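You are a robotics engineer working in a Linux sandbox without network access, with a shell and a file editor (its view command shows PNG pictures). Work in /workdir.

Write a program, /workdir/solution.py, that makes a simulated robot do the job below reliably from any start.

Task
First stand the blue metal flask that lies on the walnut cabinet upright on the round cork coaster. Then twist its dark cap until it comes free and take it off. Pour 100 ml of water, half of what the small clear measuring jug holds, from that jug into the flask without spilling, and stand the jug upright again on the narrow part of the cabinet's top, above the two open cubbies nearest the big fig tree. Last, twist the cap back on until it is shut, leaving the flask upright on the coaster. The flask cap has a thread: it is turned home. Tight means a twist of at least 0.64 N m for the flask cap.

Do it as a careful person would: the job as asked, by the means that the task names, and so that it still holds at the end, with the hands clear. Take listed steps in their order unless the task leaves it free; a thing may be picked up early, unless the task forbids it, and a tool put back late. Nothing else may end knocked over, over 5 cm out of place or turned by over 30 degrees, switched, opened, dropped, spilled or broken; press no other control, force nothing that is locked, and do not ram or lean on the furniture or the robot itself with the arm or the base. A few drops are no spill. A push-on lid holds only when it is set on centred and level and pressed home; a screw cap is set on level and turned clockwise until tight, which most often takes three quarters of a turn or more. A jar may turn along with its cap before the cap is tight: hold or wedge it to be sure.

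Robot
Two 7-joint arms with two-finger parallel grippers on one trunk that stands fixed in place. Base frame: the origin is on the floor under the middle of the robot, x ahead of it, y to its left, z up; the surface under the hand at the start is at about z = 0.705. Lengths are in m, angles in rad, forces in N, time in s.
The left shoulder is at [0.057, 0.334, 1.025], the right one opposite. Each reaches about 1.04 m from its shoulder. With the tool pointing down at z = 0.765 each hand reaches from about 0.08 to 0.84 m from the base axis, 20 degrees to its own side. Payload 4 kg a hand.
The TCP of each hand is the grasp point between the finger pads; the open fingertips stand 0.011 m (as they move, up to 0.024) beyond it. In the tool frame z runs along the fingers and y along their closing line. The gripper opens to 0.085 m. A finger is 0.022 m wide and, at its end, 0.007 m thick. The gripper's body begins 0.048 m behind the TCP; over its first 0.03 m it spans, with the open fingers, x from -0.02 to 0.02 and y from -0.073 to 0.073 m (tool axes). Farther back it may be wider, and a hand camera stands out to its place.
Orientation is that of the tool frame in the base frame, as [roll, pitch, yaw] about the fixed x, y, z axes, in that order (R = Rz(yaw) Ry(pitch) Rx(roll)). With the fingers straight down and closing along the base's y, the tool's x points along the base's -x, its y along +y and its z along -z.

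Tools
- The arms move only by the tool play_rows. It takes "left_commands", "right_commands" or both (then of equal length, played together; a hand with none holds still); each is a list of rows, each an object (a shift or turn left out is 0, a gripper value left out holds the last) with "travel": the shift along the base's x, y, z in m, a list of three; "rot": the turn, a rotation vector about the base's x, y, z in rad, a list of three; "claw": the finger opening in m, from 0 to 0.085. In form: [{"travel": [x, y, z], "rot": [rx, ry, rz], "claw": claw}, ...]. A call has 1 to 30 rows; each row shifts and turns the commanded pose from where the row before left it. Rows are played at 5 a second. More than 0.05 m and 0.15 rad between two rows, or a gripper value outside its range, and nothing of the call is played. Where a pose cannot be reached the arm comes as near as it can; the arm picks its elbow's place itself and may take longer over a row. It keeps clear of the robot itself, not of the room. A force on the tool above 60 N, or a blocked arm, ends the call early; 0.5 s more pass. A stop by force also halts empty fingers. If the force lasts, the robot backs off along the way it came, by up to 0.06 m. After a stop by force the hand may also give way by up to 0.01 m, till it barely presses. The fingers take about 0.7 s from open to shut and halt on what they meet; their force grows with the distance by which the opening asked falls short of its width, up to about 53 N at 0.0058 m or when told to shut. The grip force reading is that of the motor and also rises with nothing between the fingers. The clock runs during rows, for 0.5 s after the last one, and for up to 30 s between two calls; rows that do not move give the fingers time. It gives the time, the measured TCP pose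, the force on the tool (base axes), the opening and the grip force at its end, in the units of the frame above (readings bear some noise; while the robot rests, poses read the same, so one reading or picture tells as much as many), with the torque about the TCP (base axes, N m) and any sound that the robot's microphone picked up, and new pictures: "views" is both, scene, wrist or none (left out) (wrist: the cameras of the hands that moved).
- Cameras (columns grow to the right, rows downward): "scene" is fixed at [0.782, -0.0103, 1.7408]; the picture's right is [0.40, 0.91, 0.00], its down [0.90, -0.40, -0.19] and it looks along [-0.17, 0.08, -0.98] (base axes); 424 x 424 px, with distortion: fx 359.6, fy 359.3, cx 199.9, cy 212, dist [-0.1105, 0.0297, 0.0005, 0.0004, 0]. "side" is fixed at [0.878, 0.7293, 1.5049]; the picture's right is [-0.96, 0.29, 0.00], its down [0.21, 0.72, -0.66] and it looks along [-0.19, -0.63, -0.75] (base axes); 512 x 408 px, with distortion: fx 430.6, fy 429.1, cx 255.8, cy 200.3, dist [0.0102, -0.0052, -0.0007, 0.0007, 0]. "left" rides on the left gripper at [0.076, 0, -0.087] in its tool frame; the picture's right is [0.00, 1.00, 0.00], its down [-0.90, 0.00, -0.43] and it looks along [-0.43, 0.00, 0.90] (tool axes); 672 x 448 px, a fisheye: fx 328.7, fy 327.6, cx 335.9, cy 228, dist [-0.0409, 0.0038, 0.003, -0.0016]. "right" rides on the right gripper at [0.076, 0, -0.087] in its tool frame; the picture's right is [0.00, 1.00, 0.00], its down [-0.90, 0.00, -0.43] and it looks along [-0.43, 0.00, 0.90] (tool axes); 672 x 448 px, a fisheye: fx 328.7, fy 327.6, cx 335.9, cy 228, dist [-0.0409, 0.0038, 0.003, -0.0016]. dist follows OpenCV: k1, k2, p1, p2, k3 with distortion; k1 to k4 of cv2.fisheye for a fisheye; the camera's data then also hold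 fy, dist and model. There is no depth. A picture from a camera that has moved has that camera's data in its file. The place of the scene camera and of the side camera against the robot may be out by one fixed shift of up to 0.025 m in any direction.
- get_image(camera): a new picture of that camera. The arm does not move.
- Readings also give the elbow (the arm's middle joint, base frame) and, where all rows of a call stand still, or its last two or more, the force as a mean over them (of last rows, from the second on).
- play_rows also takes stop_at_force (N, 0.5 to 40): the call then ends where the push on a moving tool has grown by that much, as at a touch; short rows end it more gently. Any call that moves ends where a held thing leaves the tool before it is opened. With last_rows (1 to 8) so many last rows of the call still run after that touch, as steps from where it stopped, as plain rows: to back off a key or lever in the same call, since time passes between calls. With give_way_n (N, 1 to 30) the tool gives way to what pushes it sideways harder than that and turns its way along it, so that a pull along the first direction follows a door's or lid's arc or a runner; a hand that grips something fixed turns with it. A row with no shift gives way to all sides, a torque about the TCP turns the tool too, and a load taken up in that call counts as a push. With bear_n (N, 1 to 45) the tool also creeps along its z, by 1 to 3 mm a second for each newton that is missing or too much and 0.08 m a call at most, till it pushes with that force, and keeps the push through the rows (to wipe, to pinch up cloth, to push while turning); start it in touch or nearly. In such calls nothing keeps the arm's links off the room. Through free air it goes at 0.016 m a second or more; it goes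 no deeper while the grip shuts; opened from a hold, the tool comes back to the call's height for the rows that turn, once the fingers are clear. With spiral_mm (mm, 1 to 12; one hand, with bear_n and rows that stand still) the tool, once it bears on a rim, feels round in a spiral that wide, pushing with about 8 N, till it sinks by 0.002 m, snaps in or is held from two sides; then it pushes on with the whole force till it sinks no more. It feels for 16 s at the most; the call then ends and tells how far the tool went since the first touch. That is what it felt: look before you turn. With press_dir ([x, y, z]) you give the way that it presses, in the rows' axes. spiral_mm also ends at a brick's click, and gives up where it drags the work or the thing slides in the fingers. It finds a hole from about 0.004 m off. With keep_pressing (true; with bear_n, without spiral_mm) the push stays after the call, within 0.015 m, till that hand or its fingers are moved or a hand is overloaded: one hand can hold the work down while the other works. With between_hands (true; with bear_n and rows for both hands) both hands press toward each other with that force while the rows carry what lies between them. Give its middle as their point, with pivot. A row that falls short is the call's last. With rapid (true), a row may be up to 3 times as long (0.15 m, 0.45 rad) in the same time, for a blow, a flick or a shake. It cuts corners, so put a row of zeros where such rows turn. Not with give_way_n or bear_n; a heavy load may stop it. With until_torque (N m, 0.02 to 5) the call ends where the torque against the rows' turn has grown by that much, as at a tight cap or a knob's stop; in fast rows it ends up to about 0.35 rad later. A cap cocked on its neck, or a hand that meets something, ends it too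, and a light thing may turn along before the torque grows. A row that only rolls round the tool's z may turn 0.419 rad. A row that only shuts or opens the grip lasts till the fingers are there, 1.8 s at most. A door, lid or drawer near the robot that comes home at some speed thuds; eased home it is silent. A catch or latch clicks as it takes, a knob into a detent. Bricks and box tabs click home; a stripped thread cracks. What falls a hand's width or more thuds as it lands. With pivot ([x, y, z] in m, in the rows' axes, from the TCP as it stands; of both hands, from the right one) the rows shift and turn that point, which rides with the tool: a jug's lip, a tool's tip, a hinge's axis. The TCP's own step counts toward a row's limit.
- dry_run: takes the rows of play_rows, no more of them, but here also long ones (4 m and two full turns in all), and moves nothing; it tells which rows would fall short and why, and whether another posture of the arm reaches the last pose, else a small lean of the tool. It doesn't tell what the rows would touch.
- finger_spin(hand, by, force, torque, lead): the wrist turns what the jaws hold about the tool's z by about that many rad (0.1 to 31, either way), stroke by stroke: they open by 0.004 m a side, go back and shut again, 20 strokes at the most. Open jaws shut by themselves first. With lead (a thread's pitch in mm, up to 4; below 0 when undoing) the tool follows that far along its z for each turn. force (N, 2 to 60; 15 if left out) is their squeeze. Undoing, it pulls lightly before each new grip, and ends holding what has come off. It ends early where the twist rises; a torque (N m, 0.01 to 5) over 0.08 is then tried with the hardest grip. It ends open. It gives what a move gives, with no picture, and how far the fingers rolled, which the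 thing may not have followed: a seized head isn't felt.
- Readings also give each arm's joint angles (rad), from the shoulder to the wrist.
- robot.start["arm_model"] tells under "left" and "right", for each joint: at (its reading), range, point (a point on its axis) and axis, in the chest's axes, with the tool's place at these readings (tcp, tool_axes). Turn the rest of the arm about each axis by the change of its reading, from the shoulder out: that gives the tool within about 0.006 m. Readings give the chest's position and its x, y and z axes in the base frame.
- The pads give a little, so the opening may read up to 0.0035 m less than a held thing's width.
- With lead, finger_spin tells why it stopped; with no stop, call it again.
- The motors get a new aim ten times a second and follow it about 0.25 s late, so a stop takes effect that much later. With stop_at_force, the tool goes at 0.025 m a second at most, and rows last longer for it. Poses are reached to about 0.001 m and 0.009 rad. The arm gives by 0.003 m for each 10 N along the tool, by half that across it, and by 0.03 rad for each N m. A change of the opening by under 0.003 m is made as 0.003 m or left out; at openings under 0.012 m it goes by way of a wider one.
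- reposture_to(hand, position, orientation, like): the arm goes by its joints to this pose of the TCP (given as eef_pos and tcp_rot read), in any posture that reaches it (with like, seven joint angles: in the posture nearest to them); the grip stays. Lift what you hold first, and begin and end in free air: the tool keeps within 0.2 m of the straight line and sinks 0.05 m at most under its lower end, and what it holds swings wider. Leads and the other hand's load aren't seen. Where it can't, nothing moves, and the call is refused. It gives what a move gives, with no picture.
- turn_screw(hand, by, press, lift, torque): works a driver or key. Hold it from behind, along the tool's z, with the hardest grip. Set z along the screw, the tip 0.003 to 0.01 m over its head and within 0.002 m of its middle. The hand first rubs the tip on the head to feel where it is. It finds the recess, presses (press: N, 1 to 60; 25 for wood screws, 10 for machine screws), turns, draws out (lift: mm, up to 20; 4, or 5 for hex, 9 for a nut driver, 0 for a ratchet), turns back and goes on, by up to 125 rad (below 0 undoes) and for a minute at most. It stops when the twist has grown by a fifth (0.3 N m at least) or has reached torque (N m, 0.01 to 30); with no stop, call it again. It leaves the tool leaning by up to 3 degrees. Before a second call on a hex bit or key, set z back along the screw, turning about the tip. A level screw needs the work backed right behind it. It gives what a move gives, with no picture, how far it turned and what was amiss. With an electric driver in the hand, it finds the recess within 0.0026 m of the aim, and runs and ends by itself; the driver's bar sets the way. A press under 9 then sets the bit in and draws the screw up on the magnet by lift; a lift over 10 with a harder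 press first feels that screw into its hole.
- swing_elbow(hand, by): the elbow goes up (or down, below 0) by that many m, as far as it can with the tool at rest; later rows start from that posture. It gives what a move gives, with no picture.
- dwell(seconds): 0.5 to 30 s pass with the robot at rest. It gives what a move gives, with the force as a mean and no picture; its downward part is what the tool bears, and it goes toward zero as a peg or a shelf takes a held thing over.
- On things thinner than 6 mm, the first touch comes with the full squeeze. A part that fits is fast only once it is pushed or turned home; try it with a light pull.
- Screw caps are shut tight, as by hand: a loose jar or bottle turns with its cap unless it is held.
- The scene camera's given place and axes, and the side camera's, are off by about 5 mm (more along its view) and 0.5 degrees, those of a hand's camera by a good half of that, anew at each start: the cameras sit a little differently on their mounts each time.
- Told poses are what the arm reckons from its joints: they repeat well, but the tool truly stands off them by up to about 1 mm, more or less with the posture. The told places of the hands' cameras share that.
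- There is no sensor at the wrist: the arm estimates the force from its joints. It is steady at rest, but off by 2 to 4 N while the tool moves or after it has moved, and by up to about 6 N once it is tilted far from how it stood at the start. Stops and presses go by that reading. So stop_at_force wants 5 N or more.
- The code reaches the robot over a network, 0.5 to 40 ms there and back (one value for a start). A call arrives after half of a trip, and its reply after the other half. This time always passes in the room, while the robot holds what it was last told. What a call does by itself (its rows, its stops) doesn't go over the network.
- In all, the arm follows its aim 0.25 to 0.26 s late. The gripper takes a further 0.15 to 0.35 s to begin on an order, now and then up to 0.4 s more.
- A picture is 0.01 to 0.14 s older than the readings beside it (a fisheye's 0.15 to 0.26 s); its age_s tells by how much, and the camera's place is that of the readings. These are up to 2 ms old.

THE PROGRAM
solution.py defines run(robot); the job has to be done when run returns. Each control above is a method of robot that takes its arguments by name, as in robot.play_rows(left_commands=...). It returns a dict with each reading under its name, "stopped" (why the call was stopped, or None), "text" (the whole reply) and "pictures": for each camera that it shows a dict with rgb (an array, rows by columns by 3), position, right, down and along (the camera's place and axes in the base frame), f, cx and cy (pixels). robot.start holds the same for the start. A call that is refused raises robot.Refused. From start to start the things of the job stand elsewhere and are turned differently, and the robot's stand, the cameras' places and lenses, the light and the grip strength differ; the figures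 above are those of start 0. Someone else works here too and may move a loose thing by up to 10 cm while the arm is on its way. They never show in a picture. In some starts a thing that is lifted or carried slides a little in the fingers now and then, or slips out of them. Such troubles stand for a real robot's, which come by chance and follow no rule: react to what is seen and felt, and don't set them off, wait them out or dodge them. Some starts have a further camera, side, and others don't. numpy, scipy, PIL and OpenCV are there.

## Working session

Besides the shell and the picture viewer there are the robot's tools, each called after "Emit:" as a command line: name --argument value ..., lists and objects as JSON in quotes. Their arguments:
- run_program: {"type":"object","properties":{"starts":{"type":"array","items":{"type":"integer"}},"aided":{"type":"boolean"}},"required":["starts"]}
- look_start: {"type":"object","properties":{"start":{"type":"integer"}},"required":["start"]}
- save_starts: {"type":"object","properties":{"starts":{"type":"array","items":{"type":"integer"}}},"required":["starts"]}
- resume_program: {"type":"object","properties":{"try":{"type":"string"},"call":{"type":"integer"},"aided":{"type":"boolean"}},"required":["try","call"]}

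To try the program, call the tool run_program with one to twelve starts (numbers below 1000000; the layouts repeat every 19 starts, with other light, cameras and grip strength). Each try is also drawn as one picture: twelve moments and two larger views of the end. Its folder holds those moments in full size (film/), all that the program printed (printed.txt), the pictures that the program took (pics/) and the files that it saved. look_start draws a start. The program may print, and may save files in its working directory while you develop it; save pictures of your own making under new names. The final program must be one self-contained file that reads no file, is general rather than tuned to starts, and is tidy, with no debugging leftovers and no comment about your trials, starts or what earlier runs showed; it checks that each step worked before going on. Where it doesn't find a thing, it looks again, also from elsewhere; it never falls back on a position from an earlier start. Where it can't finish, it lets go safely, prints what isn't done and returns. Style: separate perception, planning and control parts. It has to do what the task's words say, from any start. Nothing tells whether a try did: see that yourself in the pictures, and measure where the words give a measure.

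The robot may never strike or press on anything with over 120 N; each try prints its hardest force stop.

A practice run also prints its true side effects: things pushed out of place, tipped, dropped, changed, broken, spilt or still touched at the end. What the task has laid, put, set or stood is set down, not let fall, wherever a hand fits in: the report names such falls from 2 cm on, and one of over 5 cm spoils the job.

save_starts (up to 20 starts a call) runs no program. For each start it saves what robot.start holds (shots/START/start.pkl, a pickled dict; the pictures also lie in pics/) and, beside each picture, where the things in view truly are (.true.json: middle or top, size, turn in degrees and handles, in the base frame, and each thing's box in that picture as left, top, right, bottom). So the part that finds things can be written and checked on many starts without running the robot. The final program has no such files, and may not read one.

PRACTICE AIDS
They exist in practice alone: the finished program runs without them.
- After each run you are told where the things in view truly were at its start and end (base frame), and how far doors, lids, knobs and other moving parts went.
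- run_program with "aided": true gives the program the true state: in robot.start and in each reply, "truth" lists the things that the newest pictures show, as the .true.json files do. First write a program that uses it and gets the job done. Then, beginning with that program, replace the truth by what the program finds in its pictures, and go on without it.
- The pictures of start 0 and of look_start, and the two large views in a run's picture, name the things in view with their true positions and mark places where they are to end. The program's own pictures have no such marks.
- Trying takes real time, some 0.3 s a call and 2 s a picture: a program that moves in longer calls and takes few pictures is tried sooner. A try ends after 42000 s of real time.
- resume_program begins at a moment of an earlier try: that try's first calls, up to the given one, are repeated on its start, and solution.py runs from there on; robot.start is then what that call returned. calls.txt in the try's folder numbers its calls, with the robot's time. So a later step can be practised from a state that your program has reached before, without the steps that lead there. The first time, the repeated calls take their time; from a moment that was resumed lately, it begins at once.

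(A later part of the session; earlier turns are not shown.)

```bash
cd /workdir && wc -l src/*.py dev/*.py && cat build.sh && cat src/00_head.py src/10_geometry.py
```

```text
    13 src/00_head.py
   195 src/10_geometry.py
   156 src/20_views.py
   191 src/22_shapes.py
   189 src/25_eyes.py
   267 src/30_plan.py
   269 src/35_moves.py
   135 src/40_control.py
   406 src/50_job.py
    66 dev/aided.py
    48 dev/cam.py
    10 dev/data.py
    25 dev/e1.py
    26 dev/e2.py
    20 dev/e3.py
    13 dev/e4.py
    28 dev/e5.py
    25 dev/e6.py
     3 dev/ed.py
    39 dev/ex.py
    32 dev/fingers.py
    29 dev/fingers_ba.py
    34 dev/kin.py
    48 dev/lib0.py
     9 dev/looks.py
    65 dev/mock.py
    48 dev/pl.py
    17 dev/sheet.py
    24 dev/shp.py
     8 dev/starts.py
    40 dev/study.py
    16 dev/t_cab.py
    24 dev/t_cab2.py
     8 dev/t_end.py
     7 dev/t_flip.py
    11 dev/t_j5.py
    20 dev/t_j6.py
    34 dev/t_loc.py
    15 dev/t_start.py
    17 dev/t_trk.py
     7 dev/t_v.py
     8 dev/t_v2.py
    13 dev/t_v3.py
    12 dev/t_w.py
    18 dev/torque.py
    31 dev/tune.py
    25 dev/tune2.py
    21 dev/why.py
  2765 total
#!/bin/bash
# build.sh [dev files..] : solution.py = src parts (+ dev parts)
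cd /workdir; python3 - "$@" <<'P'
import sys,glob
parts=sorted(glob.glob('src/[0-9]*.py'))+sys.argv[1:]
open('solution.py','w').write('\n\n\n'.join(open(p).read().strip('\n') for p in parts).replace('Rotation\n\n\n#','Rotation\n\n#')+'\n')
P
python3 -m py_compile solution.py && wc -l solution.py
"""Stand the flask on the coaster, open it, pour 100 ml from the jug into it, put the jug away, shut the flask.

Parts: measures and geometry, perception, planning, control, and the job itself.
"""
import copy
import itertools

import cv2
import numpy as np
from scipy import ndimage
from scipy.optimize import brentq, least_squares
from scipy.spatial.transform import Rotation

# ----------------------------------------------------------------------------------------------
# Measures of the things (m) and geometry
# ----------------------------------------------------------------------------------------------

HANDS = ("left", "right")
UP = np.array([0.0, 0.0, 1.0])
TOP_Z = 0.705
FULL_OPEN = 0.085

COASTER_R, COASTER_H = 0.050, 0.006
FLASK_R, FLASK_H = 0.033, 0.2215
SHOULDER_H, MOUTH_H, NECK_R, BORE_R = 0.1795, 0.2022, 0.0272, 0.0233
CAP_H = 0.041

# Jug frame: origin in the middle of its foot, x toward the spout, z up.
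JUG_H, JUG_FLOOR, JUG_FOOT_R, JUG_RIM_R = 0.145, 0.0038, 0.0497, 0.0583
JUG_FLARE = (JUG_RIM_R - JUG_FOOT_R) / JUG_H
JUG_LIP = np.array([0.072, 0.0, JUG_H])
HANDLE_X = -0.095

rad = np.radians

# The hand's camera in the tool frame.
CAMERA_AT, CAMERA_DIP = np.array([0.0763, 0.0, -0.0866]), rad(25.5)
CAMERA_ALONG = np.array([-np.sin(CAMERA_DIP), 0.0, np.cos(CAMERA_DIP)])
CAMERA_MOUNT = np.vstack([np.column_stack([(0, 1, 0), np.cross(CAMERA_ALONG, (0, 1, 0)), CAMERA_ALONG, CAMERA_AT]), (0, 0, 0, 1)])


def other(hand):
    return HANDS[1 - HANDS.index(hand)]


def unit(v):
    return np.asarray(v, float) / np.linalg.norm(v, axis=-1, keepdims=True)


def level(yaw):
    """Horizontal unit vector with this bearing."""
    return np.array([np.cos(yaw), np.sin(yaw), 0.0])


def bearing(v):
    return float(np.arctan2(v[1], v[0]))


def wrap(angle):
    return (angle + np.pi) % (2 * np.pi) - np.pi


def turn(x=0.0, y=0.0, z=0.0):
    return Rotation.from_rotvec([x, y, z]).as_matrix()


def pose(p=(0.0, 0.0, 0.0), R=np.eye(3)):
    T = np.eye(4)
    T[:3, :3], T[:3, 3] = R, p
    return T


def inverse(T):
    return pose(-T[:3, :3].T @ T[:3, 3], T[:3, :3].T)


def apply(T, points):
    """Points (n, 3) or one point under one pose or a stack of poses."""
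    points = np.asarray(points, float)
    moved = points @ np.swapaxes(T[..., :3, :3], -1, -2)
    return moved + (T[..., :3, 3] if points.ndim == 1 else T[..., None, :3, 3])


def shifted(T, shift):
    return pose(T[:3, 3] + shift, T[:3, :3])


def backed(T, distance):
    """A tool pose drawn back along its fingers."""
    return shifted(T, -distance * T[:3, 2])


def facing(yaw, pitch, roll=0.0):
    """Tool axes with the fingers at this bearing and dip; without roll the camera is on top."""
    return turn(z=yaw) @ turn(y=pitch) @ np.array([[0.0, 0, 1], [0, -1, 0], [1, 0, 0]]) @ turn(z=roll)


def rotation_between(A, B):
    return Rotation.from_matrix(B[:3, :3] @ A[:3, :3].T).as_rotvec()


def gap(A, B):
    """Distance and angle between two poses."""
    return np.linalg.norm(B[:3, 3] - A[:3, 3]), np.linalg.norm(rotation_between(A, B))


def between(A, B, fractions):
    fractions = np.asarray(fractions, float)[:, None]
    out = np.tile(np.eye(4), (len(fractions), 1, 1))
    out[:, :3, :3] = Rotation.from_rotvec(fractions * rotation_between(A, B)).as_matrix() @ A[:3, :3]
    out[:, :3, 3] = A[:3, 3] + fractions * (B[:3, 3] - A[:3, 3])
    return out


def densify(keys, step, swing):
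    """Poses through the keys, the first included, no further apart than step and swing."""
    out = [keys[0][None]]
    for A, B in zip(keys, keys[1:]):
        distance, angle = gap(A, B)
        n = max(1, int(np.ceil(max(distance / step, angle / swing))))
        out.append(between(A, B, np.arange(1, n + 1) / n))
    return np.concatenate(out)


def sweep(A, B, long_way=False):
    """Keys from A to B on which the fingers swing the short way while the tool rolls about them."""
    axis = np.cross(A[:3, 2], B[:3, 2])
    swing = axis / max(np.linalg.norm(axis), 1e-9) * np.arctan2(np.linalg.norm(axis), A[:3, 2] @ B[:3, 2])
    roll = bearing((turn(*swing) @ A[:3, :3]).T @ B[:3, 0])
    roll -= long_way * np.copysign(2 * np.pi, roll)
    return [pose(A[:3, 3] + f * (B[:3, 3] - A[:3, 3]), turn(*f * swing) @ A[:3, :3] @ turn(z=f * roll))
            for f in np.linspace(0, 1, 7)]


def standing(foot, yaw=0.0):
    return pose(foot, turn(z=yaw))


def at_height(T, z):
    return shifted(T, (z - T[2, 3]) * UP)


def lean(T):
    return float(np.arccos(np.clip(T[2, 2], -1, 1)))


def ring(radius, z, angles):
    angles = np.asarray(angles, float)
    return np.stack([radius * np.cos(angles), radius * np.sin(angles), z + 0 * angles], -1)


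def around(n):
    return np.arange(n) * 2 * np.pi / n


def jug_radius(z):
    return JUG_FOOT_R + JUG_FLARE * z


def inner_radius(z):
    return jug_radius(z) - 0.0019


class Cabinet:
    """The L-shaped top: origin in the middle of its narrow part, back toward the wall, left along the wall."""

    HALF_DEPTH, HALF_LENGTH, WING_DEPTH, WING_USED = 0.188, 0.331, 0.79, 0.30

    def __init__(self, origin, back):
        self.origin, self.back, self.left = origin, back, np.cross(UP, back)
        plant, cloth = self.point(-0.03, -0.88), self.point(0.01, -0.60)
        # Posts to keep off: the corner with the plant, the cloth before it, and the robot's own trunk.
        self.clutter = np.array([(*plant[:2], 0.23, TOP_Z + 0.5), (*cloth[:2], 0.11, TOP_Z + 0.055), (0.0, 0.0, 0.15, 2.0)])

    @property
    def frame(self):
        return standing(self.origin, bearing(self.back))

    def point(self, back, left):
        return self.origin + np.multiply.outer(back, self.back) + np.multiply.outer(left, self.left)

    def margin(self, points, narrow_only=False):
        """How far points lie inside the outline of the top's part that is in use."""
        u, v = (points - self.origin) @ self.back, (points - self.origin) @ self.left
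        end = self.HALF_LENGTH + (0 if narrow_only else self.WING_USED)
        strip = np.minimum(self.HALF_DEPTH - np.abs(u), np.minimum(self.HALF_LENGTH - v, v + end))
        if narrow_only:
            return strip
        wing = np.min([self.HALF_DEPTH - u, u - self.HALF_DEPTH + self.WING_DEPTH, -self.HALF_LENGTH - v, v + end], 0)
        return np.maximum(strip, wing)

    def spots(self, margin, narrow_only=False, step=0.05):
        grid = self.point(*np.meshgrid(np.arange(-0.6, 0.2, step), np.arange(-0.7, 0.35, step))).reshape(-1, 3)
        return grid[self.margin(grid, narrow_only) >= margin]


class World:
    """Where the things are. A thing that is in a hand, or left out of a plan, is None."""

    def __init__(self, cabinet):
        self.cabinet = cabinet
        self.coaster = self.flask = self.cap = self.jug = None
        self.capped = True

    def but(self, **changes):
        changed = copy.copy(self)
        changed.__dict__.update(changes)
        return changed
```

```bash
cd /workdir && cat src/20_views.py src/22_shapes.py
```

```text
# ----------------------------------------------------------------------------------------------
# Perception: pictures, and fitting the outline of a known shape to them
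# ----------------------------------------------------------------------------------------------

class View:
    """A picture, the pose of its camera, and balls that may hide things from it."""

    def __init__(self, picture, place, blocks=np.zeros((0, 4)), shrink=1):
        self.place, self.blocks = place, blocks[np.linalg.norm(blocks[:, :3] - place[:3, 3], axis=1) > blocks[:, 3] + 0.01]
        self.focal, self.centre = np.array([[picture["f"], picture["fy"]], [picture["cx"], picture["cy"]]]) / shrink
        self.dist, self.fisheye = picture["dist"], picture["model"] == "fisheye"
        self.rgb = cv2.GaussianBlur(np.asarray(picture["rgb"], np.float32), (0, 0), 0.8 * shrink)[::shrink, ::shrink].copy()

    def project(self, points):
        x, y, z = np.moveaxis((points - self.place[:3, 3]) @ self.place[:3, :3], -1, 0)
        k = self.dist
        if self.fisheye:
            r = np.hypot(x, y) + 1e-12
            angle = np.minimum(np.arctan2(r, z), 1.5)
            scale = angle * np.polyval([*k[::-1], 1], angle ** 2) / r
            u, v = x * scale, y * scale
        else:
            a, b = np.clip([x, y] / np.maximum(z, 1e-6), -1.2, 1.2)
            r2 = a * a + b * b
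            scale = np.polyval([k[4], k[1], k[0], 1], r2) + 2 * (k[2] * b + k[3] * a)
            u, v = a * scale + k[3] * r2, b * scale + k[2] * r2
        return np.stack([u, v], -1) * self.focal + self.centre

    def colours(self, pixels):
        flat = np.asarray(pixels, np.float32).reshape(-1, 2)
        rows = np.resize(flat, (len(flat) // 512 + 1, 512, 2))
        found = cv2.remap(self.rgb, rows, None, cv2.INTER_LINEAR, borderMode=cv2.BORDER_REPLICATE)
        return found.reshape(-1, 3)[:len(flat)].reshape(*pixels.shape[:-1], 3)

    def shows(self, points):
        """Whether points lie within the picture with nothing before them."""
        pixels = self.project(points)
        shown = ((pixels > 3) & (pixels < np.array(self.rgb.shape[1::-1]) - 4)).all(-1)
        if self.fisheye:
            shown &= np.linalg.norm(pixels - self.centre, axis=-1) < 1.02 * self.focal[0]
        rays, centres = points - self.place[:3, 3], self.blocks[:, :3] - self.place[:3, 3]
        along = unit(rays) @ centres.T
        before = (along > 0) & (along < np.linalg.norm(rays, axis=-1)[..., None])
        return shown & ~(before & ((centres ** 2).sum(1) - along ** 2 < self.blocks[:, 3] ** 2)).any(-1)


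class Edge:
    """Points of an edge with its direction and its outer side there, and the change of colour that marks it."""

    def __init__(self, cue, points, along, out, visible=True):
        self.cue, self.visible = cue, visible
        self.points, self.along, self.out = np.broadcast_arrays(points, along, out)


class Outline:
    """The edges of a shape as one view shows them, for a stack of poses."""

    def __init__(self, view, shape, poses):
        self.view, turned = view, np.swapaxes(poses[:, :3, :3], 1, 2)
        edges = list(shape((turned @ (view.place[:3, 3] - poses[:, :3, 3])[..., None])[..., 0]))
        counts = [edge.points.shape[-2] for edge in edges]
        self.cues = [(edge.cue, slice(end - n, end)) for edge, n, end in zip(edges, counts, np.cumsum(counts))]
        points, along, out = (np.concatenate([getattr(edge, name) @ turned for edge in edges], 1)
                              for name in ("points", "along", "out"))
        points += poses[:, None, :3, 3]
        self.pixels = view.project(points)
        along, out = (view.project(points + 1e-3 * unit(d)) - self.pixels for d in (along, out))
        normals = unit(along[..., ::-1] * [1, -1] + 1e-9)
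        self.normals = np.where((normals * out).sum(-1, keepdims=True) < 0, -normals, normals)
        visible = [np.broadcast_to(edge.visible, (len(poses), n)) for edge, n in zip(edges, counts)]
        self.shown = view.shows(points) & np.concatenate(visible, 1)

    def responses(self, offsets, width, poses=slice(None)):
        """How much the picture looks like each point's edge, at these offsets (px) across it."""
        inside, outside = (self.view.colours(self.pixels[poses, :, None] + self.normals[poses, :, None] * (offsets + d)[:, None])
                           for d in (-width, width))
        return np.concatenate([cue(inside[:, part], outside[:, part]) for cue, part in self.cues], 1)


class Fit:
    """Seeks the parameters under which a shape's edges lie on those of the pictures.

    model maps a stack of parameters to the shape and its poses; spreads tell how far each may be off.
    """

    WIDTH, STEP = 1.5, 0.5

    def __init__(self, views, model, spreads, searches=(1.0, 0.3)):
        self.views, self.model, self.spreads = views, model, np.array(spreads, float)
        self.x, self.random = np.zeros(len(spreads)), np.random.default_rng(0)
        for scale in searches:
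            self.search(scale)
        for _ in range(3):
            self.polish()
        self.values = self.x * self.spreads
        self.pose = model(self.values[None])[1][0]

    def measure(self, scale):
        """Offsets across the edges, the responses there, and how the parameters move each point across its edge."""
        shape, poses = self.model((self.x + np.vstack([0 * self.x, 0.02 * np.eye(len(self.x))])) * self.spreads)
        outlines = [Outline(view, shape, poses) for view in self.views]
        slopes = np.concatenate([(((o.pixels[1:] - o.pixels[0]) * o.normals[0]).sum(-1).T / 0.02)[o.shown[0]] for o in outlines])
        reach = int(np.clip(2.5 * scale * np.linalg.norm(slopes, axis=1).max(initial=0), 3, 90))
        offsets = np.arange(-reach, reach + self.STEP, self.STEP)
        responses = [o.responses(offsets, self.WIDTH, slice(1))[0, o.shown[0]] for o in outlines]
        return offsets, np.concatenate(responses), slopes

    def search(self, scale):
        """Tries many changes of the parameters on ever sharper responses, and keeps the best."""
        offsets, responses, slopes = self.measure(scale)
        seeds, rows = np.zeros((1, len(self.x))), np.arange(len(slopes))
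        if not len(rows):
            return
        for spread in scale * np.array([1, 0.4, 0.16, 0.06]):
            blur = 0.25 * spread * np.median(np.linalg.norm(slopes, axis=1)) / self.STEP
            wide = ndimage.maximum_filter1d(np.tanh(responses), int(2 * blur) | 1, axis=1)
            wide = ndimage.gaussian_filter1d(wide, max(blur, 1.0), axis=1, mode="constant")
            tries = np.vstack([seeds, np.resize(seeds, (1500, len(self.x))) + spread * self.random.normal(size=(1500, len(self.x)))])
            columns = np.clip(np.rint((tries @ slopes.T - offsets[0]) / self.STEP).astype(int), 0, len(offsets) - 1)
            scores = wide[rows, columns].mean(1) - 0.004 * ((self.x + tries) ** 2).sum(1)
            seeds = tries[np.argsort(-scores)[:25]]
        self.x = self.x + seeds[0]

    def polish(self):
        """Least squares on the edges found close by; also rates the fit."""
        offsets, responses, slopes = self.measure(0.0)
        step = np.zeros(len(self.x))
        for _ in range(4):
            near = responses * np.exp(-0.5 * ((offsets - (slopes @ step)[:, None]) / 2.0) ** 2)
            strength = near.max(1, initial=0)
            peak = np.maximum(responses - 0.6 * strength[:, None], 0) * (np.abs(offsets - offsets[near.argmax(1), None]) < 1.6)
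            found = peak @ offsets / (peak.sum(1) + 1e-9)
            support = np.tanh(strength) / (1 + ((found - slopes @ step) / 1.2) ** 4)
            weights = support ** 2 / 1.5 ** 2
            normal = slopes.T @ (weights[:, None] * slopes) + np.eye(len(step))
            step = np.linalg.solve(normal, slopes.T @ (weights * found) - self.x)
        self.x = self.x + step
        self.count, self.score, self.evidence = len(support), support.sum() / (len(support) + 10), (support - 0.3).sum()
        self.errors = np.sqrt(np.diag(np.linalg.inv(normal))) * self.spreads


def nudged(T, values, centre=None):
    """A stack of poses: T shifted and turned by each row of six values, along and about the axes of centre."""
    centre = T if centre is None else centre
    moves = np.tile(np.eye(4), (len(values), 1, 1))
    moves[:, :3, 3], moves[:, :3, :3] = values[:, :3], Rotation.from_rotvec(values[:, 3:6]).as_matrix()
    return centre @ moves @ inverse(centre) @ T


def rise(inside, outside):
    """Step of each colour across an edge, against the brightness about it."""
    return (inside - outside) / (ndimage.uniform_filter1d((inside + outside).mean(-1, keepdims=True), 25, axis=-2) / 2 + 10)


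def contrast(inside, outside):
    return np.linalg.norm(rise(inside, outside), axis=-1) / 0.4
# ----------------------------------------------------------------------------------------------
# Perception: colours, and the edges that each thing shows to eyes (n, 3) in its own frame
# ----------------------------------------------------------------------------------------------

def shares(rgb):
    """Each colour's share of the brightness: red, green, blue."""
    return np.moveaxis((rgb + 3) / (rgb.sum(-1, keepdims=True) + 9), -1, 0)


def is_blue(rgb):
    red, green, blue = shares(rgb)
    return (blue - red > 0.10) & (blue > green)


def is_warm(rgb):
    red, green, blue = shares(rgb)
    return (red - blue > 0.025) & (red > green - 0.01)


def is_cork(rgb):
    red, _, blue = shares(rgb)
    return is_warm(rgb) & (red - blue > 0.08)


def is_dark(rgb):
    return ~is_cork(rgb) & (rgb.max(-1) < 80)


def is_pale(rgb):
    return np.ptp(shares(rgb), axis=0) < 0.10


def bluer(inside, outside):
    return contrast(inside, outside) * np.clip(0.2 + (shares(inside)[2] - shares(outside)[2]) / 0.05, 0, 1)


def warmer(inside, outside):
    (r0, _, b0), (r1, _, b1) = shares(inside), shares(outside)
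    return contrast(inside, outside) * np.clip((r0 - b0 - r1 + b1) / 0.05, 0, 1)


def brighter(inside, outside):
    return np.maximum(rise(inside, outside).mean(-1), 0) / 0.3


def darker(inside, outside):
    return np.maximum(-rise(inside, outside).min(-1), 0) / 0.3


def cork(inside, outside):
    return np.maximum(rise(inside, outside)[..., 0], 0) / 0.4 * is_warm(inside)


def hazier(inside, outside):
    """Clear plastic and water lift the weakest colour of what lies behind them."""
    weakest = (rgb.min(-1, keepdims=True) for rgb in (inside, outside))
    return np.maximum(rise(*weakest)[..., 0], 0) / 0.12


def clearer(inside, outside):
    return hazier(outside, inside)


def fractions(n):
    return (np.arange(n) + 0.5) / n


def straight(cue, corners, spacing, across):
    """Edges from corner to corner; their outer side lies to the right when seen against across."""
    corners = np.array(corners, float)
    for a, b in zip(corners, corners[1:]):
        n = max(3, int(np.linalg.norm(b - a) / spacing))
        yield Edge(cue, a + np.outer(fractions(n), b - a), b - a, np.cross(b - a, across))


class Cone:
    """An upright round body as seen from eyes: its two flanks, and the near and far arcs of its cross sections."""

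    def __init__(self, eyes, foot_radius, flare=0.0):
        self.radius, self.flare = foot_radius, flare
        self.toward, self.away, self.height = np.arctan2(eyes[:, 1:2], eyes[:, :1]), np.hypot(eyes[:, :1], eyes[:, 1:2]), eyes[:, 2:]
        self.grazing = (foot_radius + flare * self.height) / self.away

    def flanks(self, cue, low, high, n):
        z = low + (high - low) * fractions(n)
        for side in (1, -1):
            out = ring(1, 0, self.toward + side * np.arccos(np.clip(self.grazing, -1, 1)) + 0 * z)
            yield Edge(cue, (self.radius + self.flare * z)[:, None] * out + z[:, None] * UP, UP + self.flare * out, out,
                       np.abs(self.grazing) < 0.95)

    def arc(self, cue, z, n, far=False, end=0, radius=None, visible=True):
        """With end = 1 or -1 the arc bounds the body above or below; else its outer side is away from the axis."""
        angles = self.toward + around(n)
        out = ring(1, 0, angles)
        return Edge(cue, ring(radius or self.radius + self.flare * z, z, angles), np.cross(UP, out),
                    end * UP + 0.05 * out if end else out, visible & ((np.cos(around(n)) < self.grazing) == far))


# One half of the open gripper as its camera sees it, in mm in the tool frame.
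FINGER_LINES = [[(10.9, 0.6, -50.2), (11.2, 7.8, -48.5), (11.2, 14.9, -48.5)],
                [(17.0, 21.1, -58.3), (16.4, 30.1, -47.7)], [(-10.8, 42.6, -23.4), (-10.4, 42.6, 10.9)],
                [(-11.2, 42.7, 10.9), (6.0, 42.1, 10.8)], [(10.1, 42.6, 9.5), (10.1, 49.7, 10.2)],
                [(7.2, 56.0, 0.3), (7.2, 56.1, -21.7)], [(7.0, 62.9, -31.2), (7.4, 68.6, -32.9)],
                [(11.9, 74.2, -40.5), (11.8, 71.6, -61.3)], [(11.5, 43.8, 7.6), (11.6, 43.8, -24.4)]]


def finger_edges(eyes):
    for line, side in itertools.product(FINGER_LINES, (1, -1)):
        yield from straight(contrast, np.array(line) * [1e-3, side * 1e-3, 1e-3], 0.002, (side, 0, 0))


def cabinet_edges(eyes):
    """In the frame whose x points to the wall and whose y runs left along it."""
    d, l = Cabinet.HALF_DEPTH, Cabinet.HALF_LENGTH
    for edge in straight(warmer, [(d, -l - 0.2, 0), (d, l, 0), (-d, l, 0), (-d, -l, 0), (-d - 0.3, -l, 0)], 0.012, UP):
        edge.visible = (eyes - edge.points[0]) @ unit(edge.out[0])[:, None] < 0.15 * eyes[:, 2:]
        yield edge


def coaster_edges(eyes):
    """The origin is the middle of its upper face."""
    cone = Cone(eyes, COASTER_R - 0.0003)
    yield cone.arc(cork, 0.0, 48, far=True)
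    yield cone.arc(cork, -0.0014, 48)


def cap_edges(eyes, base=0.0):
    cone, top = Cone(eyes, FLASK_R - 0.0006), base + CAP_H - 0.0003
    above = cone.height > top + 0.08 * cone.away
    yield from cone.flanks(bluer, base + 0.003, top - 0.003, 6)
    yield cone.arc(darker, top, 48, far=True, end=1, visible=above)
    yield cone.arc(darker, top - 0.0023, 48, visible=above)
    yield cone.arc(contrast, top, 24, end=1, visible=~above)
    if not base:
        yield cone.arc(bluer, 0.0, 32, end=-1)


def flask_edges(eyes, capped, on_side):
    """On its side it shows the bright ring round its foot, which tells its ends apart."""
    cone = Cone(eyes, FLASK_R - 0.0003)
    if on_side:
        yield cone.arc(brighter, 0.0, 48, end=-1, radius=FLASK_R - 0.002)
    yield from cone.flanks(bluer, 0.012, SHOULDER_H - 0.003, 24)
    yield cone.arc(bluer, 0.0093, 32, end=-1, visible=cone.height > 0)
    yield cone.arc(darker, 0.0093, 32, end=-1, visible=cone.height <= 0)
    if capped:
        yield from cap_edges(eyes, FLASK_H - CAP_H)
    else:
        above = cone.height > MOUTH_H + 0.03
        yield cone.arc(bluer, SHOULDER_H, 36, end=1)
        yield cone.arc(brighter, MOUTH_H, 28, far=True, end=1, radius=NECK_R, visible=above)
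        for far in (False, True):
            yield cone.arc(darker, MOUTH_H, 28, far, radius=BORE_R, visible=above)


def rim_edge():
    """The jug's rim: a circle drawn out to a rounded spout."""
    radius, spout, angles = JUG_RIM_R + 0.002, 0.012, np.linspace(0, 2 * np.pi, 721)
    middle = JUG_LIP[0] + 0.001 - spout
    hull = np.where(middle * np.cos(angles)[:, None] + spout > radius,
                    ring(spout, JUG_H, angles) + [middle, 0, 0], ring(radius, JUG_H, angles))
    lengths = np.cumsum([0, *np.linalg.norm(np.diff(hull, axis=0), axis=1)])
    *points, outward = (np.interp(fractions(64) * lengths[-1], lengths, column) for column in (*hull.T, angles))
    return Edge(hazier, np.stack(points, -1), ring(1, 0, outward + np.pi / 2), ring(1, 0, outward))


def handle_edges(eyes):
    """The two sides of the jug's handle, a bent bar of oval section."""
    bend = np.linspace(0.2, np.pi / 2, 5)
    path = np.concatenate([np.linspace((-0.064, 0, 0.134), (-0.076, 0, 0.134), 3),
                           np.stack([-0.0785 - 0.0175 * np.sin(bend), 0 * bend, 0.1165 + 0.0175 * np.cos(bend)], 1),
                           np.linspace((-0.096, 0, 0.108), (-0.0934, 0, 0.036), 12)])
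    along = unit(np.gradient(path, axis=0))
    half_axes = np.stack([0.004 * np.cross(along, [0, 1, 0]), 0 * along + [0, 0.0112, 0]])
    out = unit(np.cross(along, eyes[:, None] - path))
    offset = np.einsum("enk,knj->enj", unit(np.einsum("enj,knj->enk", out, half_axes)), half_axes)
    return [Edge(hazier, path + side * offset, along, side * out) for side in (1, -1)]


def jug_edges(eyes, water, up):
    """water: the height of its surface on the jug's axis; up: the vertical in the jug's frame."""
    wall = Cone(eyes, JUG_FOOT_R, JUG_FLARE)
    yield rim_edge()
    yield from handle_edges(eyes)
    yield from wall.flanks(hazier, 0.01, JUG_H - 0.025, 14)
    yield wall.arc(hazier, JUG_FLOOR, 40, end=-1, radius=inner_radius(JUG_FLOOR), visible=wall.height > 0)
    in_sight = (up[:, 2:] > 0.95) & (wall.height > 0.06)
    for far, cue, visible in ((True, hazier, in_sight), (False, clearer, in_sight & (wall.height < 0.03 + 1.2 * wall.away))):
        edge = wall.arc(cue, water[:, None], 44, far, radius=inner_radius(water.mean()), visible=visible)
        edge.points = edge.points - (edge.points[..., :2] @ (up[:, :2] / np.maximum(up[:, 2:], 0.9))[..., None]) * UP
        yield edge
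```

```bash
cd /workdir && cat src/25_eyes.py
```

```text
# ----------------------------------------------------------------------------------------------
# Perception: finding and following the things
# ----------------------------------------------------------------------------------------------

FIXED = 1e-6


def lying(middle, yaw):
    """A flask on its side with its cap toward this bearing."""
    axis = level(yaw)
    return pose(middle - FLASK_H / 2 * axis, np.column_stack([-UP, np.cross(UP, axis), axis]))


def resting(foot, world):
    """An upright flask here, on the coaster or beside it."""
    raised = world.coaster is not None and np.linalg.norm((foot - world.coaster)[:2]) < COASTER_R
    return at_height(pose(foot), TOP_Z + raised * COASTER_H)


def settled(thing, place, world):
    """A measured pose, brought to rest on the top."""
    if lean(place) > rad(45):
        return lying(at_height(place @ pose(FLASK_H / 2 * UP), TOP_Z + FLASK_R)[:3, 3], bearing(place[:3, 2]))
    if thing == "flask":
        return resting(apply(place, 0.1 * UP), world)
    return at_height(standing(place[:3, 3], (thing == "jug") * bearing(place[:3, 0])), TOP_Z + (thing == "coaster") * COASTER_H)


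def rivals(thing, place):
    """Poses in which a thing shows nearly the same outline."""
    if thing == "jug":
        return [standing(place[:3, 3], yaw) for yaw in around(18)]
    return [lying(apply(place, (FLASK_H / 2 + 0.009) * UP), bearing(-place[:3, 2]))] if lean(place) > rad(45) else []


def rough_cabinet(view):
    """The pose of the top whose outline best matches the wood-coloured part of the view."""
    step, half = 0.01, 110
    middle = view.place[:3, 3] + view.place[:3, 2] * (TOP_Z - view.place[2, 3]) / view.place[2, 2]
    points = middle + step * np.stack(np.meshgrid(np.arange(-half, half + 1), np.arange(-half, half + 1), 0), -1)[:, :, 0]
    wood = (view.shows(points) * (2 * is_warm(view.colours(view.project(points))) - 1)).astype(np.float32)
    back, left = np.meshgrid(np.arange(-0.45, 0.27, step), np.arange(-0.54, 0.41, step))
    flat = Cabinet(np.zeros(3), level(0))
    inside = flat.margin(flat.point(back, left))
    template = (np.sign(inside) * (np.abs(inside) < 0.08)).astype(np.float32)
    matches = []
    for yaw in range(0, 360, 3):
        turned = cv2.warpAffine(wood, cv2.getRotationMatrix2D((half, half), yaw, 1), wood.shape)
        _, score, _, (column, row) = cv2.minMaxLoc(cv2.matchTemplate(turned, template, cv2.TM_CCORR))
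        shift = ((column - half) * step - back[0, 0], (row - half) * step - left[0, 0], 0)
        matches.append((score, standing(middle, rad(yaw)) @ pose(shift)))
    return max(matches, key=lambda match: match[0])[1]


class Eyes:
    """Calibrates the cameras, and finds the cabinet and the things in their pictures."""

    STEP, FAINT, ENOUGH, SURE = 0.01, 0.33, 0.46, 0.62

    def __init__(self, robot, arms):
        self.robot, self.arms, self.water = robot, arms, 0.03
        self.pictures = dict(robot.start["pictures"])
        scene = self.pictures["scene"]
        self.scene = pose(scene["position"], Rotation.from_matrix(np.array([scene[k] for k in ("right", "down", "along")]).T).as_matrix())
        self.mounts = {hand: self.aligned(View(self.pictures[hand], CAMERA_MOUNT), finger_edges, np.eye(4), (0.002, 0.002, 0.0035), 0.004)
                       for hand in HANDS}

    @staticmethod
    def aligned(view, shape, place, shifts, turns):
        """The camera's true pose, from a shape whose place is known."""
        fit = Fit([view], lambda values: (shape, nudged(place, values, view.place)), (*shifts, turns, turns, turns))
        return place @ inverse(fit.pose) @ view.place if fit.score > 0.3 else view.place

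    def forget(self):
        """An arm has moved: the pictures are out of date."""
        self.pictures = {}

    def views(self, cameras, world=None, thing=None):
        if not self.pictures:
            self.arms[HANDS[0]].wait(0.5)
        for camera in cameras:
            if camera not in self.pictures:
                self.pictures[camera] = self.robot.get_image(camera=camera)["pictures"][camera]
        blocks = [arm_bodies(arm.chain, arm.q, arm.opening, arm.load if arm.grip and arm.grip.thing not in (thing, "jug") else None)
                  for arm in self.arms.values()]
        blocks += [moved_balls(getattr(world, name), SHAPES[name]) for name in ("flask", "cap")
                   if world and name != thing and getattr(world, name) is not None]
        places = {"scene": self.scene, **{hand: arm.pose @ self.mounts[hand] for hand, arm in self.arms.items()}}
        close = [hand for hand, arm in self.arms.items() if arm.grip and arm.grip.thing == thing != "jug"]
        return [View(self.pictures[c], places[c], np.concatenate(blocks), 3 if c in close else 1) for c in cameras]

    def cabinet(self):
        """Finds the top, and with it corrects the place of the scene camera."""
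        scene, *hands = self.views(["scene", *HANDS])
        place = rough_cabinet(scene)
        fit = Fit([scene], lambda values: (cabinet_edges, nudged(place, values)), (0.015, 0.015, 0.015, FIXED, FIXED, 0.03))
        if fit.score < self.FAINT:
            return None
        place = at_height(fit.pose, TOP_Z)
        place = Fit(hands, lambda values: (cabinet_edges, nudged(place, values)), (0.015, 0.015, FIXED, FIXED, FIXED, 0.012)).pose
        self.scene = self.aligned(scene, cabinet_edges, place, (0.015, 0.015, 0.015), 0.006)
        return Cabinet(place[:3, 3], place[:3, 0])

    @staticmethod
    def shape(thing, world, water, poses):
        return {"coaster": coaster_edges, "cap": cap_edges,
                "flask": lambda eyes: flask_edges(eyes, world.capped, poses[:, 2, 2].min() < 0.7),
                "jug": lambda eyes: jug_edges(eyes, water, poses[:, 2, :3])}[thing]

    def fit(self, thing, world, views, place, spreads, centre=None):
        """The thing's pose near this place; for the jug, a seventh value moves the water in it."""
        def model(values):
            poses = nudged(place, values, centre)
            return self.shape(thing, world, self.water + values[:, 6], poses), poses
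        return Fit(views, model, (*spreads, 0.007 if thing == "jug" else FIXED))

    def fit_on_top(self, thing, world, views, place):
        middle = apply(place, (0, 0, FLASK_H / 2)) if lean(place) > rad(45) else place[:3, 3]
        yaw = 0.15 if thing == "jug" or lean(place) > rad(45) else FIXED
        return self.fit(thing, world, views, place, (0.007, 0.007, 0.0008, 0.002, 0.002, yaw), pose(middle))

    def hypotheses(self, thing, world, views):
        """Places on the top at which the pictures show the thing's colour."""
        spots = world.cabinet.spots(0.03, step=self.STEP)
        x, y, radius, _ = world.cabinet.clutter.T
        spots = spots[(np.hypot(spots[:, :1] - x, spots[:, 1:2] - y) > radius).all(1)]

        def coloured(test, *points):
            votes = [np.where(view.shows(p), 2 * test(view.colours(view.project(p))) - 1, 0) for view in views for p in points]
            return np.sum(votes, 0) > 0.5 * np.sum(np.abs(votes), 0)
        if thing != "flask":
            test, height = {"coaster": (is_cork, COASTER_H), "cap": (is_dark, CAP_H), "jug": (is_pale, self.water)}[thing]
            probes = (spots + offset for offset in ring(0.02, height, around(5)))
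            return [pose(spot + (thing == "coaster") * COASTER_H * UP) for spot in spots[coloured(test, *probes)]]
        places = [resting(spot, world) for spot in spots[coloured(is_blue, *(spots + z * UP for z in (0.08, 0.11, 0.14, 0.16)))]]
        middles = spots + FLASK_R * UP
        middles = middles[coloured(is_blue, middles)]
        for yaw in around(36):
            probes = (middles + offset * level(yaw) for offset in (-0.08, -0.05, 0.03, 0.06, 0.09))
            places += [lying(middle, yaw) for middle in middles[coloured(is_blue, *probes)]]
        return places

    def likeliest(self, thing, world, views, places, step):
        """The few of these places, which lie about a step apart, at which the pictures look most like the thing."""
        places, chosen = np.array(places), []
        total, count = np.zeros((2, len(places)))
        for view, first in itertools.product(views, range(0, len(places), 200)):
            part = places[first:first + 200]
            outline = Outline(view, self.shape(thing, world, np.full(len(part), self.water), part), part)
            width = 0.7 * step * view.focal[0] / np.median(np.linalg.norm(part[:, :3, 3] - view.place[:3, 3], axis=1))
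            total[first:first + 200] += (np.tanh(outline.responses(np.zeros(1), max(width, 1.5))[..., 0]) * outline.shown).sum(1)
            count[first:first + 200] += outline.shown.sum(1)
        for place in places[np.argsort(-total / (count + 20))]:
            if all(max(np.divide(gap(place, other), (2.5 * step, 40 * step))) > 1 for other in chosen):
                chosen.append(place)
            if len(chosen) == 6:
                break
        return chosen

    def locate(self, thing, world, camera):
        """Where a thing stands or lies on the top, or None if this camera does not show it well enough."""
        views, known = self.views([camera], world, thing), getattr(world, thing)

        def merit(fit):
            unmoved = known is not None and max(np.divide(gap(fit.pose, known), (0.015, 0.2))) < 1
            return (fit.score + 0.1 * unmoved) * (fit.count >= 35)

        def best_fit(fits, places):
            return max([*fits, *(self.fit_on_top(thing, world, views, place) for place in places)], key=merit, default=None)
        fit = best_fit([], [] if known is None else [known])
        if not fit or merit(fit) < self.SURE:
            fit = best_fit([fit] if fit else [], self.likeliest(thing, world, views, self.hypotheses(thing, world, views), self.STEP))
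            fit = fit and best_fit([fit], rivals(thing, fit.pose))
        self.last = fit
        if not fit or merit(fit) < self.ENOUGH:
            return None
        return settled(thing, self.fit_on_top(thing, world, views, settled(thing, fit.pose, world)).pose, world)

    def track(self, thing, world, arm, cameras):
        """The pose of a held thing, which may have slid along the finger pads, or None.

        The cap is seen from above and shows little of its tilt, so it is taken to slide without turning.
        """
        views, swing = self.views(cameras, world, thing), 0.005 if thing == "cap" else 0.05
        slides = [(0.005 * x, 0, 0.005 * z, 0, swing * a, 0) for x, z, a in itertools.product(range(-6, 7), range(-3, 4), range(-8, 9))]
        places = [arm.held, *self.likeliest(thing, world, views, nudged(arm.held, np.array(slides), arm.pose), 0.005)]
        fits = [self.fit(thing, world, views, place, (0.004, 0.001, 0.004, 0.4 * swing, swing, 0.4 * swing), arm.pose) for place in places]
        self.last = fit = max(fits, key=lambda fit: fit.evidence + 4 * (fit is fits[0]))
        return fit.pose if fit.score > self.FAINT else None
```

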